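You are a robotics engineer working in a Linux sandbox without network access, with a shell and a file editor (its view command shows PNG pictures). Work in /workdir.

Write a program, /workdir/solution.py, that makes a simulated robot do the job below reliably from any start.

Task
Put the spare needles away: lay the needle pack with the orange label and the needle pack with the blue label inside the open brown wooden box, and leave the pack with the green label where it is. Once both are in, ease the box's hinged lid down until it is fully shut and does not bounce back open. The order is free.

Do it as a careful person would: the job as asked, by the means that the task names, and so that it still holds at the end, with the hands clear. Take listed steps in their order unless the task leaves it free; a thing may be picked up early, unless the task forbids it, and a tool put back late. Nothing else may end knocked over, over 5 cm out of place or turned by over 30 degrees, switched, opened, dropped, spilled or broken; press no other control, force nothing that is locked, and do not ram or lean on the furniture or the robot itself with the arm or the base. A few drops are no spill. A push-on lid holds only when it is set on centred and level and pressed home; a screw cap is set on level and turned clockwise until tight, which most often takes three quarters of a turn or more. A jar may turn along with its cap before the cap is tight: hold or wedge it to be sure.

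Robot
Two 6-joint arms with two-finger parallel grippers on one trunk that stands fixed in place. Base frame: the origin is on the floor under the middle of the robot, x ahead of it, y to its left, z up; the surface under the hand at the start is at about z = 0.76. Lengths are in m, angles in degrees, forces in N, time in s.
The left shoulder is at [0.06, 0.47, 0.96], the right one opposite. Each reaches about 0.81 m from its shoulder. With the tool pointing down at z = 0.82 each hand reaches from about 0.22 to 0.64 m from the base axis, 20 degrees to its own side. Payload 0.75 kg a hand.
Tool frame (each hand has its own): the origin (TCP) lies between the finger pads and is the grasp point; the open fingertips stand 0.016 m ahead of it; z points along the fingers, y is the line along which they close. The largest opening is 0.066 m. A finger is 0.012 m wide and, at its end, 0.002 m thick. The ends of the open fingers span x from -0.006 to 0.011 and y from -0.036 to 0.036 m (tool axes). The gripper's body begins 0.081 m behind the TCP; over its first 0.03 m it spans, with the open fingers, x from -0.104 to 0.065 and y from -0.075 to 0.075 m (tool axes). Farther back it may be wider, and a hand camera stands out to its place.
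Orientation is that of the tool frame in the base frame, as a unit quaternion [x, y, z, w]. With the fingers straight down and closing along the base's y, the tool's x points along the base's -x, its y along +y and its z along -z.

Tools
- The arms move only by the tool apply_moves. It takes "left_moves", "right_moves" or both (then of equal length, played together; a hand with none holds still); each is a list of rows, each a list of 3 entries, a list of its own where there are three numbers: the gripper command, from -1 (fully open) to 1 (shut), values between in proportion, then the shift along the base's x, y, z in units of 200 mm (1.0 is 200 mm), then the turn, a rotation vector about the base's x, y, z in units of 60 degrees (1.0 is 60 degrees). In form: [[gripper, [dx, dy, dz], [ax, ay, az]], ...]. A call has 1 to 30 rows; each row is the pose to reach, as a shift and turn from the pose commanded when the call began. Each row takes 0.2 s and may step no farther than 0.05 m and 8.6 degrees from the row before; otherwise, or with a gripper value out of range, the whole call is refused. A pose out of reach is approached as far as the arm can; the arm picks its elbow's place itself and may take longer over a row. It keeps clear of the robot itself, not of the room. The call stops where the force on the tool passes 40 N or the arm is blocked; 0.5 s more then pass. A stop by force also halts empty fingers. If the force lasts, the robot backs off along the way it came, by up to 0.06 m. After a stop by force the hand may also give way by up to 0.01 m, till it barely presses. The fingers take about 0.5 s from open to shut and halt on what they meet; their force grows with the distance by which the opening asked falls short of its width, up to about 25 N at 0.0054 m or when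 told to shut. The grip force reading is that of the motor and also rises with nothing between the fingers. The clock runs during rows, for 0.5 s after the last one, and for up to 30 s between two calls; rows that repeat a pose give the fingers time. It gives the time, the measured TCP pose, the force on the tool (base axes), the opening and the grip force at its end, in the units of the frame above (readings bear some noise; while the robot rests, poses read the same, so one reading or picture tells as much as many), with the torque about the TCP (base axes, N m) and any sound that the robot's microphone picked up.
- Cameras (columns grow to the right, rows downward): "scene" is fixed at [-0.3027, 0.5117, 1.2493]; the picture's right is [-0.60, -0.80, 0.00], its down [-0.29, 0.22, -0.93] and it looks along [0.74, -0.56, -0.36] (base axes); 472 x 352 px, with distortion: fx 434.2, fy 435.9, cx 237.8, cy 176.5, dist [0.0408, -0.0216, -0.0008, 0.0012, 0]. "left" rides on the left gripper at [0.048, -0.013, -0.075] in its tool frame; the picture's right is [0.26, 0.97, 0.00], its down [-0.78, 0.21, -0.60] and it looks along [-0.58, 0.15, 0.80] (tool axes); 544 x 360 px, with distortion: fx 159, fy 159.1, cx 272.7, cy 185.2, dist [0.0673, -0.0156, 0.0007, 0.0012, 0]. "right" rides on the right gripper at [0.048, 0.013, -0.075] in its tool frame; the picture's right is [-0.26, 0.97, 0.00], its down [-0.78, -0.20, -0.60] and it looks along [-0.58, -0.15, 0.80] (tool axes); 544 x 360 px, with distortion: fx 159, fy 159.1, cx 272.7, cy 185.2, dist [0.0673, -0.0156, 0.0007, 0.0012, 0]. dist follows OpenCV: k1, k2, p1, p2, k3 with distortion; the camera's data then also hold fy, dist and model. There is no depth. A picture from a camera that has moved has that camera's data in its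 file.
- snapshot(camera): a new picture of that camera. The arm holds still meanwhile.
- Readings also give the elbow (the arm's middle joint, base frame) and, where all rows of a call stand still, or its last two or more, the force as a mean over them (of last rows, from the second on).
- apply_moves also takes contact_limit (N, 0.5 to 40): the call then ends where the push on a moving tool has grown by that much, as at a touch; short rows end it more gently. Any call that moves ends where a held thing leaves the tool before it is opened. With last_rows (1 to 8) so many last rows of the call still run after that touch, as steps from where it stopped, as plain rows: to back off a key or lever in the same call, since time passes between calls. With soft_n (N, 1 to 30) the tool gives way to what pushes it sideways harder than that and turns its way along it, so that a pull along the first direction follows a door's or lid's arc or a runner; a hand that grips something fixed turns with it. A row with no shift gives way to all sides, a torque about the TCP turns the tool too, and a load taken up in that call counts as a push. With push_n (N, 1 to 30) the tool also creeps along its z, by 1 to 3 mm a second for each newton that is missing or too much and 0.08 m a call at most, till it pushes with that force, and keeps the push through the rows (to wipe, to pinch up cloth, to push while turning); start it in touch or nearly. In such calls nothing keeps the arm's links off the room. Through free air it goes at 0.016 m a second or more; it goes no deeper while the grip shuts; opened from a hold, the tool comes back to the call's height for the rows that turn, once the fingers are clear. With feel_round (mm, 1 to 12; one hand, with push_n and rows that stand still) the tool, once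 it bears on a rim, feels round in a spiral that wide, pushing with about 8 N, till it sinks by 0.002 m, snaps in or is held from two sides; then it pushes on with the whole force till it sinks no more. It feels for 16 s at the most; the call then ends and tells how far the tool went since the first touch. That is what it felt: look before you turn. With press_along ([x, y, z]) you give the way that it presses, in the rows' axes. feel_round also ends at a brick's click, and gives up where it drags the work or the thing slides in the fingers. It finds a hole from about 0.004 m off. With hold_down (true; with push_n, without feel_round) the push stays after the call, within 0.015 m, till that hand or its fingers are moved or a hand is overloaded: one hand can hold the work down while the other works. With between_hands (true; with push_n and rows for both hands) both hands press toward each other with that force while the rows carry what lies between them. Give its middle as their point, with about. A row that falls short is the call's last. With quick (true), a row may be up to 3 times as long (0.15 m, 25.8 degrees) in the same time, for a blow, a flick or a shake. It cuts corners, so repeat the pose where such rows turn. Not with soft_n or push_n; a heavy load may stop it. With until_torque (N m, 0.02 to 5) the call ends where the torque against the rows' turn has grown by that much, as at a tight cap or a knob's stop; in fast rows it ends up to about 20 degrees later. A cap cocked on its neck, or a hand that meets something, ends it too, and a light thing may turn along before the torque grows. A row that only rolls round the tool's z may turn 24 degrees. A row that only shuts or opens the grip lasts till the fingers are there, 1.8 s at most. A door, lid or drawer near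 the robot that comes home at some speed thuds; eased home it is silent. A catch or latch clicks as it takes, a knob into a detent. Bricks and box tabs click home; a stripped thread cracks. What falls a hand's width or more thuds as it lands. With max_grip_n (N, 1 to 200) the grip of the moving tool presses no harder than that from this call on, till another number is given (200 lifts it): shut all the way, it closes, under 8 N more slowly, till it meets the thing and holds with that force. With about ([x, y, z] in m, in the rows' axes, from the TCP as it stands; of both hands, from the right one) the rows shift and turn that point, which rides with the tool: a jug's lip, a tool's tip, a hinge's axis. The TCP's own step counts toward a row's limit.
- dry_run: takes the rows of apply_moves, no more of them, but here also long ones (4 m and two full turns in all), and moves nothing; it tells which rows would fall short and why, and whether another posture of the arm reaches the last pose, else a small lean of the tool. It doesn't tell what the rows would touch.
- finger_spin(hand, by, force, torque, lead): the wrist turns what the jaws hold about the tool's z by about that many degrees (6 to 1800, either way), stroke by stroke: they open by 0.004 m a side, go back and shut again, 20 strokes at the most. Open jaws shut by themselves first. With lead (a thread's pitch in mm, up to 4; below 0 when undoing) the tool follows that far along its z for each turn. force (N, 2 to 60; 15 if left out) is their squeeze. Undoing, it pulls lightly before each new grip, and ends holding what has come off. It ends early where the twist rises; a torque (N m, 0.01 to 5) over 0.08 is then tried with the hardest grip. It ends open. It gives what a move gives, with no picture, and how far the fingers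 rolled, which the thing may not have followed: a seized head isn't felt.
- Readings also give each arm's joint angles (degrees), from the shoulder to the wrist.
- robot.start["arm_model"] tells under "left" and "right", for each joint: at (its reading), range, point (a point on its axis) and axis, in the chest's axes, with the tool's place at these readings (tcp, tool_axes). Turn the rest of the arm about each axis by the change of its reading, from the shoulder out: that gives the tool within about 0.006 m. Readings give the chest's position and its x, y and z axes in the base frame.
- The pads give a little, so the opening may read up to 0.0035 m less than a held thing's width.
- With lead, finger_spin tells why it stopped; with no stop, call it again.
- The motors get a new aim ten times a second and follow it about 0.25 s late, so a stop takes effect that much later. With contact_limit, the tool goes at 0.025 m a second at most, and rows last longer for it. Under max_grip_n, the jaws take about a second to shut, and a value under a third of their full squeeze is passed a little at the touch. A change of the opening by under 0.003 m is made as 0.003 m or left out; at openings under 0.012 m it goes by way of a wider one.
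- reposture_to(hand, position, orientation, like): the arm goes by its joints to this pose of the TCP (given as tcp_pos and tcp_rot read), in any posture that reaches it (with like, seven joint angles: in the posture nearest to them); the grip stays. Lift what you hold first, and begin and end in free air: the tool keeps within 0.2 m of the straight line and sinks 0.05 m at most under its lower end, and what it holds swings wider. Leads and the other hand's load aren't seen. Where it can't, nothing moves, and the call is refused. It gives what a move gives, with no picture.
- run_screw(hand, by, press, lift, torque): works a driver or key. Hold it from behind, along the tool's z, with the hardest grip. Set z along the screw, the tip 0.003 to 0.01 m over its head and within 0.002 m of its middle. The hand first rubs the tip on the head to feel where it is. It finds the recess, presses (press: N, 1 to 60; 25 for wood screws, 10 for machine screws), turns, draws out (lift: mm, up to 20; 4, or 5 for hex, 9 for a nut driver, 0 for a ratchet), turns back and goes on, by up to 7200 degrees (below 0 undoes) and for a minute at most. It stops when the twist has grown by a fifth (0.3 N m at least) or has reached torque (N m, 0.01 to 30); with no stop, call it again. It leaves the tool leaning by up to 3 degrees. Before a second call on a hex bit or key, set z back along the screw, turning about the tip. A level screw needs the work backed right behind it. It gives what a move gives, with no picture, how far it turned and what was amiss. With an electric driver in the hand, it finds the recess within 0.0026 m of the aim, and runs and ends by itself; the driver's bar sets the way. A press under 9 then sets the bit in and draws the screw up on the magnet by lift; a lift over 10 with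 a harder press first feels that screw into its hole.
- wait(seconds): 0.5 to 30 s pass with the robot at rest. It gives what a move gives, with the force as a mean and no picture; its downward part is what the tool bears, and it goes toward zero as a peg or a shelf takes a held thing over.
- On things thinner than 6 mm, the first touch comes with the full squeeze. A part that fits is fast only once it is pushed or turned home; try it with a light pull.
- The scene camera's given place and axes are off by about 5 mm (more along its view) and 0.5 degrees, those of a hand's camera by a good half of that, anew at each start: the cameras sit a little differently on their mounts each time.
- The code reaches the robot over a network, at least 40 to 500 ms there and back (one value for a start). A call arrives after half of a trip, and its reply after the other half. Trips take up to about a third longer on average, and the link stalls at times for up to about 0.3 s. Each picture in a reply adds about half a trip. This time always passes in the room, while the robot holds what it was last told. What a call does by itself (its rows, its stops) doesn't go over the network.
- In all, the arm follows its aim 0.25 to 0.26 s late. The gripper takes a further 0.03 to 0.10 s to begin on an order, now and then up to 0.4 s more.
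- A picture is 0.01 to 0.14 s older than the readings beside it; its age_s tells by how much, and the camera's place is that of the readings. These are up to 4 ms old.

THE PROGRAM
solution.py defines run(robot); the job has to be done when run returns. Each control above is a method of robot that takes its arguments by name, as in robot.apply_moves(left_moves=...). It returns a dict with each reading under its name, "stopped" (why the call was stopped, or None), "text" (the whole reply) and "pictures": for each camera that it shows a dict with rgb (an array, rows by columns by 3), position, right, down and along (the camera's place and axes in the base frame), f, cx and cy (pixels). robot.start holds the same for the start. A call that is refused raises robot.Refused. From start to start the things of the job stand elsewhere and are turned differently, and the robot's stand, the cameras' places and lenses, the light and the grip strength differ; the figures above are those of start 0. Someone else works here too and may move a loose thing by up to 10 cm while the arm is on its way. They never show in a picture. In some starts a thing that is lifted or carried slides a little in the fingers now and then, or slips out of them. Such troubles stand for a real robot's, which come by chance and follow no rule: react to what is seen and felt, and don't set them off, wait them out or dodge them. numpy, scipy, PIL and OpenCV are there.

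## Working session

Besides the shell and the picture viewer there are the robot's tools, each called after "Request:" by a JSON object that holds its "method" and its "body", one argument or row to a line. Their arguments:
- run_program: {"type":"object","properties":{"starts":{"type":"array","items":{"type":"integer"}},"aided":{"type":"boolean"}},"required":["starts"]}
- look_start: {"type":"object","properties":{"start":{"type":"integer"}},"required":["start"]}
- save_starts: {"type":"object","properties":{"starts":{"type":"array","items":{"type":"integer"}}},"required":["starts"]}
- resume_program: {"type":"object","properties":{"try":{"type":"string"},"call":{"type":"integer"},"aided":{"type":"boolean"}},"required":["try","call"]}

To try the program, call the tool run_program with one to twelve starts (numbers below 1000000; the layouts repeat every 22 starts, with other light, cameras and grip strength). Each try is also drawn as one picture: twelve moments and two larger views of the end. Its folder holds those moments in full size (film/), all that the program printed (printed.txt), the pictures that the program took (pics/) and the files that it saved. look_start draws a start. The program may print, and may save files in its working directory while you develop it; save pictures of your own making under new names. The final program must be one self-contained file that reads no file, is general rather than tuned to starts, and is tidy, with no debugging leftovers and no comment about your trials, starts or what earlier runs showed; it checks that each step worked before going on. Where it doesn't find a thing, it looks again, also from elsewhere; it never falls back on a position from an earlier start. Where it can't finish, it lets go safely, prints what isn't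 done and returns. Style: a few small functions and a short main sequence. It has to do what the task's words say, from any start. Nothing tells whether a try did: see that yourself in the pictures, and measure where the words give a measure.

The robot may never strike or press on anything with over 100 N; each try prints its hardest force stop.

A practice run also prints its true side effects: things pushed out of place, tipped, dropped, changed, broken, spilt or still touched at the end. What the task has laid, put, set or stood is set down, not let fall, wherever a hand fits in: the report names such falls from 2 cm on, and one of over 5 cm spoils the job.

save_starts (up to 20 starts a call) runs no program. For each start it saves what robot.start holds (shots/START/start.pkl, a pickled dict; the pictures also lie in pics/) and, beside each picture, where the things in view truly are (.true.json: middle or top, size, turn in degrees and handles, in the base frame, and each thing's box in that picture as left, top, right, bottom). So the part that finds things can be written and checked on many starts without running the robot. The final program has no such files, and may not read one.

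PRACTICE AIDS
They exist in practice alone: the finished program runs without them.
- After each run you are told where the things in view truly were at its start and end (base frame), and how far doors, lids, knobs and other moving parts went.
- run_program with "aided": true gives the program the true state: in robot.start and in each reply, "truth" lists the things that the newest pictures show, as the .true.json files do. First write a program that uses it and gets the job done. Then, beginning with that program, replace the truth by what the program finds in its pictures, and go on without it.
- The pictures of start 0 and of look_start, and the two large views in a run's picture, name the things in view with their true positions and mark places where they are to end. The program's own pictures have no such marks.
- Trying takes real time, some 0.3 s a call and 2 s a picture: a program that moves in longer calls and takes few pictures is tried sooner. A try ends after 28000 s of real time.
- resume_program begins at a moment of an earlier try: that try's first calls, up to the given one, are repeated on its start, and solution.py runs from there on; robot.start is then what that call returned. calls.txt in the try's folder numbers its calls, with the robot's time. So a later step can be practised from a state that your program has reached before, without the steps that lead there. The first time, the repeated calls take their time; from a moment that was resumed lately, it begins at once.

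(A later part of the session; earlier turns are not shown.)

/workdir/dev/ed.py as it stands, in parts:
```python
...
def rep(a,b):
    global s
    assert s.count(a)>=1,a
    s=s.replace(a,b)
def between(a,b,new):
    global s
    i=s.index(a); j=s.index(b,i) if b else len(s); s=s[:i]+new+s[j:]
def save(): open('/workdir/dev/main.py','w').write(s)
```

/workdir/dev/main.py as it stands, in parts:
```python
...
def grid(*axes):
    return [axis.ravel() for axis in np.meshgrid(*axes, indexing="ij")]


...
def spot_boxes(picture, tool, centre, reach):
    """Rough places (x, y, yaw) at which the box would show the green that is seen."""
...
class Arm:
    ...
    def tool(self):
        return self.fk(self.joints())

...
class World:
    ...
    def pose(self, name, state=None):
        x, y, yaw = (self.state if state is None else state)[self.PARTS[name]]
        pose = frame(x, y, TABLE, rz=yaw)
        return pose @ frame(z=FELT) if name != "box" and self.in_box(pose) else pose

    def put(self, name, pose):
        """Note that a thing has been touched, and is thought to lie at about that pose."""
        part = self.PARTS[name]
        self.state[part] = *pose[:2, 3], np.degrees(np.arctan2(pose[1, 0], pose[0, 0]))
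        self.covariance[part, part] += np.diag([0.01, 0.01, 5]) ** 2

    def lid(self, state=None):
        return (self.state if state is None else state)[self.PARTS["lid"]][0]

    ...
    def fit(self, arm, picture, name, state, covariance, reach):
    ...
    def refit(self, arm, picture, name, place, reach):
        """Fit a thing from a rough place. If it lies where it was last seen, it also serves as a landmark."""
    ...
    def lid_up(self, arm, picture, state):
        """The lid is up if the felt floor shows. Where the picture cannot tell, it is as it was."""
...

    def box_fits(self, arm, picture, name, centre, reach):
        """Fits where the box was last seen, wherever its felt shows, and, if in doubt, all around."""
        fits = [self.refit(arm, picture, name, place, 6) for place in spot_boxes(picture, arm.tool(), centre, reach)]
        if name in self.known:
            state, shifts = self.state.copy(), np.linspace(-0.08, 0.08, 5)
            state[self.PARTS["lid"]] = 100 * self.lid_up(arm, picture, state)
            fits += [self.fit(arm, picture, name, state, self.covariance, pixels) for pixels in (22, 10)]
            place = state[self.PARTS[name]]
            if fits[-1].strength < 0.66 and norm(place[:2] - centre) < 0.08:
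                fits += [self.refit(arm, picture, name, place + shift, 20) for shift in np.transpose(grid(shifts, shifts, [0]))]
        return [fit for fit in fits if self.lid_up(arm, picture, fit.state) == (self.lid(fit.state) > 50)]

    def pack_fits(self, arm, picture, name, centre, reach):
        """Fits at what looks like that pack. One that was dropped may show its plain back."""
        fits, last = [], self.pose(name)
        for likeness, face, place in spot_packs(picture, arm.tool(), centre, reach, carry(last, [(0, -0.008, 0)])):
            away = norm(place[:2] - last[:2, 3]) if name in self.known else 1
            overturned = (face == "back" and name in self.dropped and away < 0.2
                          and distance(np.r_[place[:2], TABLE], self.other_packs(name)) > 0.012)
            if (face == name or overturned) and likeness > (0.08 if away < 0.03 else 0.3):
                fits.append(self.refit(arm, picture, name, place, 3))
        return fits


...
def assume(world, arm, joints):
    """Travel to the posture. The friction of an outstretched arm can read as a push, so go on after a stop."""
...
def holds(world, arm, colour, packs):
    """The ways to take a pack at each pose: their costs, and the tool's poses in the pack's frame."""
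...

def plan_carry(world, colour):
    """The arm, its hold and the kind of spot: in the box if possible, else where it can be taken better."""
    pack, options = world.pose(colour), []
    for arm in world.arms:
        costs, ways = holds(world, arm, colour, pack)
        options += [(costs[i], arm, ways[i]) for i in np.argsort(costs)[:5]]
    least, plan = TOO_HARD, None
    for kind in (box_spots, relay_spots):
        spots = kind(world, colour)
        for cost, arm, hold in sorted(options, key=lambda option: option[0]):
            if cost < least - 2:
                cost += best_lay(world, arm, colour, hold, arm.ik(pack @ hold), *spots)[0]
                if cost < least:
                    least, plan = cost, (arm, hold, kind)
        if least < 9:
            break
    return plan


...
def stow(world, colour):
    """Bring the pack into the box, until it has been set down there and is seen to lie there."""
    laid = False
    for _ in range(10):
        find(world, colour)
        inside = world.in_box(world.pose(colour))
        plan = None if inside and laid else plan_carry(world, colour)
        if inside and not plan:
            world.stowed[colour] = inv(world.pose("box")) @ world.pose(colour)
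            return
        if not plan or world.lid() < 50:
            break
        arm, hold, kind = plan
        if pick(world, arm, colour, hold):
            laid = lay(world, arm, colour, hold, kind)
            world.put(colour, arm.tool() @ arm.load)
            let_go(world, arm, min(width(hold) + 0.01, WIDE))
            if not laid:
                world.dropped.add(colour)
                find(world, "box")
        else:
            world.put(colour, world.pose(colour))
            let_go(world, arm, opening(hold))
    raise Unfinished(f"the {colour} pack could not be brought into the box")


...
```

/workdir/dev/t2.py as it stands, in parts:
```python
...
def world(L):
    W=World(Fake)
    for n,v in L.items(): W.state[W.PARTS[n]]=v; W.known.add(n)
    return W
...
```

```bash
cd /workdir && cat dev/seq.py dev/tail.py dev/brief.py dev/mk.sh dev/ed.py; ls runs dev
```

```text
# python3 dev/seq.py RUN...: repeat all looks of runs in order with the present code; errors against the layout
import sys, re, os, data
from looks import *
from multiprocessing import Pool
def one(f):
    D=pickle.load(open(f,'rb')); s=int(re.search(r'start(\d+)',f)[1]); T=data.layout(s); out=[]; W=None; gone=set(); offs=[]; SAVE=[]; prev=None
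    for i,L in enumerate(D['log'][:int(os.environ.get('N',99))]):
        W0,A0,P,L=restore(D,i,'before')
        if W is None: W=W0; W.covariance=np.diag([1,1,1.5,3,2.5,3]*2+[9,9,999,.3]+[9,9,999]*3)**2
        else:
            for n in (*LABELS,'box'):
                p=W.PARTS[n]
                if (W0.state[p]!=prev['state'][p]).any() or (W0.covariance[p,p]!=prev['covariance'][p,p]).any():
                    if n=='box': W.put(n,W.pose(n))
                    else:
                        a=W.arms[side=='right']; q=a.ik(W0.pose(n)@DOWN)   # carry over the logged estimate's error
                        W.put(n,W.pose('box')@inv(W0.pose('box'))@W0.pose(n)); gone.add(n)
            if W0.state[15]!=prev['state'][15]: W.state[15]=W0.state[15]
            W.stowed=W0.stowed
        side=L['side']
        A=W.arms[L['side']=='right']; A.reading=A0.reading; A.load=A0.load; A.picture=lambda: P; prev=L['after']
        fits={}; fit=World.fit
        def spy(*a): r=fit(W,*a); fits.setdefault(a[2],[]).append((r[3],r[2])); return r
        W.fit=spy
        seen=W.look(A,sorted(L['names'],key=lambda n:n=='box'),L['centre'],0.35 if len(L['names'])>2 else 0.18)
        t=f"{i}{L['side'][0]}:"
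        if 'box' in seen:
            e=W.state[12:15]-T['box']; t+=f"X{max(fits['box'])[1]*100:.0f}({norm(e[:2])*1000:.0f})"+('S' if W.lid()<50 else '')
        elif 'box' in fits and max(fits['box'])[1]>0.35: t+=f"x{max(fits['box'])[1]*100:.0f}/{max(fits['box'])[0]:.0f}"
        out.append(t+''.join(n[0]+(f"!{norm((W.state[W.PARTS[n]]-T[n])[:2])*1000:.0f}" if n not in gone and n in T and norm((W.state[W.PARTS[n]]-T[n])[:2])>.015 else '') for n in sorted(seen) if n!='box')+''.join('-'+n[0] for n in L['seen']-seen if n!='box'))
        offs.append(np.r_[W.state[:12],W.lid()])
        SAVE.append(dict(L,after=dict(state=W.state.copy(),covariance=W.covariance.copy(),known=set(W.known),stowed=dict(W.stowed)),seen=seen))
    os.makedirs('runs/R'+f.split('/')[1],exist_ok=True); pickle.dump(dict(D,log=SAVE),open('runs/R'+f.split('/')[1]+'/log.pkl','wb'))
    return f.split('/')[1]+' '+' '.join(out)+f'  off {np.round(offs[-1][:12],1).tolist()} max {np.abs(np.array(offs)[:,:12]).max():.1f}'
if __name__=='__main__':
    for r in Pool(2).imap(one,[f for run in sys.argv[1:] for f in sorted(glob.glob(f'runs/{run}*/log.pkl'))]): print(r)


# ================================================================ development tail
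import pickle as _pk, time as _tm, traceback as _tb
_LOG, _TXT, _TRUTH = [], [], {}
def _say(*a):
    _TXT.append(" ".join(str(np.round(x, 4).tolist()) if isinstance(x, (np.ndarray, float, np.floating)) else str(x) for x in a))
class _Spy:
    def __init__(s, robot): s.Refused = robot.Refused; s.robot, s.start, s.t, s.truth = robot, robot.start, 0, robot.start.get("truth", [])
    def snapshot(s, **k):
        r = s.robot.snapshot(**k); s.shot = r["pictures"][k["camera"]]; s.truth = r.get("truth", []); return r
    def __getattr__(s, name):
        def call(**k):
            r = getattr(s.robot, name)(**k); side = "left" if "left_moves" in k else "right"; s.t = r.get("time_s", s.t)
            extra = {n: v for n, v in r.items() if not n.startswith(("left", "right", "chest", "stop")) and n not in ("text", "pictures", "truth", "time_s") and v}
            _say(f"    t={s.t:.1f} {name} {side[0]} n={len(k.get(side + '_moves', []))}", "pos", r[side + "_tcp_pos"], "F", r[side + "_wrist_force"], "gap", r[side + "_finger_gap"], r[side + "_gripper_force"], extra or "")
            notes = [l for l in r["text"].splitlines() if not l.startswith(("left", "right", "chest", "time_s", "stops so far"))]
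            if notes: _say("      TEXT", " | ".join(notes)[:400])
            return r
        return call
_look = World.look
def _spy_look(self, arm, names, centre, *a, **k):
    before = pickle_state(self); t0 = _tm.process_time(); fits = []; fit = World.fit
    def spy_fit(w, arm, picture, name, *b):
        r = fit(w, arm, picture, name, *b); fits.append(f"{name}:{r[2]:.2f}"); return r
    World.fit = spy_fit
    try: seen = _look(self, arm, names, centre, *a, **k)
    finally: World.fit = fit
    _LOG.append(dict(side=arm.side, pic=arm.robot.shot, reading={n: v for n, v in arm.reading.items() if n not in ("pictures", "truth", "text", "arm_model")}, before=before, after=pickle_state(self), names=list(names), centre=np.array(centre), seen=seen, truth=arm.robot.truth, load=arm.load, slip=arm.slip, t=arm.robot.t))
    _say(f"  LOOK#{len(_LOG) - 1} {arm.side} {' '.join(fits)} seen={sorted(seen)}", *[f"{n}={np.round(self.state[self.PARTS[n]], 3).tolist()}" for n in sorted(seen)], f"lid={self.lid():.1f} off={np.round(arm.offsets, 1).tolist()} cpu={_tm.process_time() - t0:.1f}")
    return seen
def pickle_state(w): return dict(state=w.state.copy(), covariance=w.covariance.copy(), known=set(w.known), stowed=dict(w.stowed))
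World.look = _spy_look
def _trace(name, show=lambda r: ""):
    f = globals()[name]
    def g(*a, **k):
        _say(">", name, *[getattr(x, "side", x) for x in a if isinstance(x, (str, Arm))]); r = f(*a, **k)
        if show(r): _say("<", name, show(r))
        return r
    globals()[name] = g
for _n in ("find", "stow", "shut_lid", "let_go"): _trace(_n)
_trace("lay", lambda r: str(r))
_trace("pick", lambda r: str(r))
_trace("take_knob", lambda r: str(r))
_trace("ease_down", lambda r: str(r))
_trace("plan_carry", lambda r: r and f"{r[0].side} z={np.round(r[1][:3, 2], 2).tolist()} w={width(r[1]):.3f} {r[2].__name__}")
_trace("plan_swing", lambda r: f"{r[0].side} {r[1].tolist()}")
_lay = best_lay
def best_lay(*a):
    r = _lay(*a)
    if a[1].load is not None: _say("      lay cost", float(r[0]), "in box", (inv(a[0].pose("box")) @ r[1] @ TIPS)[:2, 3], "z", r[1][:3, 2].round(2))
    return r
_run = run
def run(robot):
    try: _run(_Spy(robot))
    except Exception: print(_tb.format_exc()[-900:]); _say(_tb.format_exc())
    open("log.txt", "w").write("\n".join(_TXT) + "\n"); _pk.dump(dict(log=_LOG, model=robot.start["arm_model"]), open("log.pkl", "wb"))
# one line per run: the main events
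import sys, glob, re
for pat in sys.argv[1:]:
  for f in sorted(glob.glob(f'runs/{pat}*/log.txt'),key=lambda f:int(re.search(r'start(\d+)',f)[1])):
    out=[]
    for l in open(f):
        l=l.rstrip()
        if l.startswith('> stow'): out.append('\n   '+l[7:].upper())
        elif l.startswith('> shut'): out.append('\n   LID')
        elif l.startswith('> find'): out.append('f')
        elif l.startswith('  LOOK'):
            m=re.match(r'  LOOK#(\d+) (\w).*seen=\[(.*?)\]',l); out.append(f"{m[1]}{m[2]}:"+''.join({'box':'X','blue':'b','orange':'o','green':'g'}[n] for n in re.findall(r'\w+',m[3])))
        elif l.startswith('< plan_carry'): out.append('['+l.split()[2][0]+(' cross' if 'w=0.05' in l else '')+(' RELAY' if 'relay' in l else '')+']')
        elif l.startswith('< plan_swing'): out.append(l[13:].replace(', ',','))
        elif l.startswith('< lay'): out.append('laid' if 'True' in l else 'LOST')
        elif l.startswith('< pick'): out.append('got' if 'True' in l else 'MISS')
        elif l.startswith('< take_knob'): out.append('knob' if 'True' in l else 'NOKNOB')
        elif l.startswith('< ease'): out.append('down' if 'True' in l else 'GOTAWAY')
        elif 'TEXT' in l and 'click' in l: out.append('click')
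        elif 'TEXT' in l and 'left the tool' in l: out.append('<left>')
        elif 'TEXT' in l and 'passed its limit' in l: out.append('<FORCE'+re.search(r'at (\d+) N',l)[1]+'>')
        elif 'TEXT' in l: out.append('<'+l.split('TEXT ')[1].split('; the comm')[0][:110]+'>')
        elif l.startswith('Traceback'): out.append('CRASH')
        elif l.startswith('!'): out.append(l)
    print(f.split('/')[1],' '.join(out),open(f.replace('log.txt','printed.txt')).read().strip()[-300:])
cd /workdir; cat dev/main.py dev/tail.py > solution.py; python3 -m py_compile solution.py && echo built
s=open('/workdir/dev/main.py').read()
def rep(a,b):
    global s
    assert s.count(a)>=1,a
    s=s.replace(a,b)
def between(a,b,new):
    global s
    i=s.index(a); j=s.index(b,i) if b else len(s); s=s[:i]+new+s[j:]
def save(): open('/workdir/dev/main.py','w').write(s)
dev:
a.png
b.png
base.py
brief.py
collect.py
core0.py
data.py
ed.py
err.py
feas.py
felt.py
find.py
fr.py
fz.py
geo.py
grip.py
kin.py
looks.py
m_left0.png
m_right0.png
m_scene0.png
m_scene1.png
main.py
main_v0.py
main_v1.py
main_v2.py
main_v3.py
main_v4.py
main_v5.py
mk.sh
mont.py
mpics.py
offs.py
ov.py
replay.py
rows.pkl
seq.py
shift.py
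sim.py
summ.py
t1.py
t2.py
t3.py
t4.py
t5.py
tail.py
track.py
v1.py
v10.py
v2.py
v3.py
v4.py
v5.py
v6.py
v7.py
v8.py
v9.py
vis0.py

runs:
002_start1
004_start0
005_start0
006_start0
006_start29
006_start3
007_start0
007_start12
007_start18
007_start4
008_start4
009_start1
010_start0
010_start2
010_start3
010_start5
011_start0
011_start2
011_start3
011_start5
012_start0
012_start12
012_start3
012_start5
013_start14
013_start16
013_start17
013_start20
013_start4
013_start6
013_start7
013_start8
014_start20
014_start22
014_start26
014_start28
014_start36
014_start38
R014_start20
R014_start22
R014_start26
R014_start28
R014_start36
R014_start38
```

```bash
cd /workdir && export OMP_NUM_THREADS=1 OPENBLAS_NUM_THREADS=1 && sed -i 's|t+=f"X{max(fits\[.box.\])\[1\]\*100:.0f}(|t+=f"X{max(fits['"'"'box'"'"'])[1]*100:.0f}/{max(fits['"'"'box'"'"'])[0]:.0f}(|' dev/seq.py && grep -n 'X{max' dev/seq.py && time N=6 python3 dev/seq.py 012 013 014 | sed 's/ off .*//'
```

```text
28:            e=W.state[12:15]-T['box']; t+=f"X{max(fits['box'])[1]*100:.0f}/{max(fits['box'])[0]:.0f}({norm(e[:2])*1000:.0f})"+('S' if W.lid()<50 else '')
012_start0 0l:X64/92(2)b 1l:X67/119(4)bgo 2r:X58/48(5)go-b 3l:X47/5(6)o 4l:X53/5(6)o 5l:X72/123(5) 
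012_start12 0l:x37/2b 1r:X65/77(16)go 2r:X73/16(9)o 3l:X80/29(3)b 4r:x43/2g 5l:X43/7(1) 
012_start3 0l:X59/68(5)b!18go 1l:X56/85(6)bo 2r:X63/75(6)go 3r:X50/12(6)o 4r:X53/9(6)o 5r:X60/81(6) 
012_start5 0l: 1r:X58/34(78)b!42 2r:X72/87(20)g!18o!16 3r:X72/116(17)b 4r:X67/20(18)g!16o!15 5r:x48/3o 
013_start14 0l:b!17 1r:X67/66(3)go 2r:X60/95(3)bgo 3r:X66/35(3)o 4r:X66/10(3)o 5r:X73/14(3)o 
013_start16 0l:X52/73(1)b-o 1r:X75/15(1)go 2r:o 3r:o 4r:X71/72(1)go 5l:X55/11(3)o 
013_start17 0l:X61/67(7)o!16 1r:X67/135(9)o 2l:X64/31(6)o 3l:X68/17(5)o 4l:X59/75(4) 5l:X56/93(4)bo 
013_start20 0l:X66/86(14)b!30g-o 1l:X65/115(7)bo 2r:X64/114(4)go 3r:X63/23(3)o 4r:X72/35(3)o 5r:X58/62(3) 
013_start4 0l:b 1r:X50/47(1)b 2r:X61/90(7)bg 3l:X71/59(10)b 4r:X48/43(11)b 5r:X63/32(10)go 
013_start6 0l:X80/128(14)b 1r:X58/83(3)go 2r:X63/113(3)bg 3r:X52/41(2)go 4r:X48/5(2)o 5r:o 
013_start7 0l:X81/144(3)b 1r:X71/164(4)g 2r:X71/135(4) 3l:X81/150(4)b 4r:X71/156(4)g 5r:go 
013_start8 0l:X62/68(6)bo 1r:X67/75(4)go 2r:X56/5(4)go 3l:X65/5(5) 4r:x37/0 5l:b 
014_start20 0l:X64/76(5)bo 1r:X63/111(2)go 2r:X64/21(2)o 3r:X68/29(2)o 4r:X76/139(2) 5l:X64/121(4)bo 
014_start22 0l:X62/86(14)b!17 1l:X68/116(5)bgo 2r:X65/65(6)g!17o 3l:X64/23(7)o 4l:x38/1o 5r:X65/73(5)bgo 
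014_start26 0l:b 1r:X69/103(4)b 2r:X75/144(6)bg 3l:X74/74(5)b 4r:X69/111(5)b 5r:X84/49(6)go 
014_start28 0l:X59/54(5)b!22 1r:X73/157(7)b!18 2l:X60/70(8)b!18 3r:X71/140(2)go 4r:X59/51(4)go 5r:X54/8(4)o 
014_start36 0l:X46/8(486)b!21 1l:x46/10b 2l:x41/4b 3r:X72/83(2)go 4r:X71/43(2)o 5r:X69/43(4)o 
014_start38 0l:X67/143(0)b 1l:X67/148(2)bo 2r:X80/23(1)go 3r:o 4r:o 5r:X64/61(1)go 
real	3m16.851s
user	6m17.561s
sys	0m2.699s
```

```bash
cd /workdir && cp dev/main.py dev/main_v6.py && python3 - <<'E'
import sys; sys.path.insert(0,'dev')
from ed import *
between('    def box_fits(','    def pack_fits(','''    def box_fits(self, arm, picture, name, centre, reach):
        """Fits where the box was last seen, wherever its felt shows, and, if in doubt, all around."""
        fits, places = [], [(place, 6) for place in spot_boxes(picture, arm.tool(), centre, reach)]
        if name in self.known:
            state, shifts = self.state.copy(), np.linspace(-0.08, 0.08, 5)
            state[self.PARTS["lid"]] = 100 * self.lid_up(arm, picture, state)
            fits = [self.fit(arm, picture, name, state, self.covariance, pixels) for pixels in (22, 10)]
            last = state[self.PARTS[name]]
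            if fits[-1].strength < 0.66 and norm(last[:2] - centre) < 0.08:
                places += [(last + shift, 20) for shift in np.transpose(grid(shifts, shifts, [0]))]
        fresh = [self.refit(arm, picture, name, *place) for place in places]
        fits += [fit for fit in fresh if fit.evidence > 20]
        return [fit for fit in fits if self.lid_up(arm, picture, fit.state) == (self.lid(fit.state) > 50)]

''')
rep('assume(','take_posture(')
rep('''def plan_carry(world, colour):
    """The arm, its hold and the kind of spot: in the box if possible, else where it can be taken better."""
    pack, options = world.pose(colour), []
    for arm in world.arms:
        costs, ways = holds(world, arm, colour, pack)
''','''def plan_carry(world, colour, misses):
    """The arm, its hold and the kind of spot: in the box if possible, else where it can be taken better.

    The more often the pack has been missed, the more the choice is left to chance.
    """
    pack, options, random = world.pose(colour), [], np.random.default_rng(misses)
    for arm in world.arms:
        costs, ways = holds(world, arm, colour, pack)
        costs += random.uniform(0, max(misses - 1, 0), len(costs))
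''')
rep('''    laid = False
    for _ in range(10):''','''    laid, misses = False, 0
    for _ in range(12):''')
rep('plan_carry(world, colour)\n','plan_carry(world, colour, misses)\n')
rep('''        else:
            world.put(colour, world.pose(colour))
''','''        else:
            misses += 1
            world.put(colour, world.pose(colour))
''')
save()
E
grep -n "plan_carry\|assume" dev/*.py | grep -v main_v; bash dev/mk.sh
```

```text
dev/brief.py:13:        elif l.startswith('< plan_carry'): out.append('['+l.split()[2][0]+(' cross' if 'w=0.05' in l else '')+(' RELAY' if 'relay' in l else '')+']')
dev/main.py:763:def plan_carry(world, colour, misses):
dev/main.py:837:        plan = None if inside and laid else plan_carry(world, colour, misses)
dev/sim.py:34:    def plan_carry(W,c):
dev/sim.py:44:    S.plan_carry,S.plan_swing,World.__init__=plan_carry,plan_swing,init
dev/sim.py:49:ORIG=S.plan_carry,S.plan_swing,World.__init__
dev/t2.py:17:                arm,hold,kind=plan_carry(W,c); cs,ways=holds(W,arm,c,W.pose(c)); hc=cs[np.abs(ways-hold).sum((1,2)).argmin()]
dev/t4.py:4:    W,A,P,L=restore(load(run),i); _,hold,kind=plan_carry(W,c)
dev/t5.py:11:        arm,hold,kind=plan_carry(W,c); cost,tool=best_lay(W,arm,c,hold,arm.ik(W.pose(c)@hold),*kind(W,c)); W.put(c,tool@inv(hold))
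dev/tail.py:46:_trace("plan_carry", lambda r: r and f"{r[0].side} z={np.round(r[1][:3, 2], 2).tolist()} w={width(r[1]):.3f} {r[2].__name__}")
built
```

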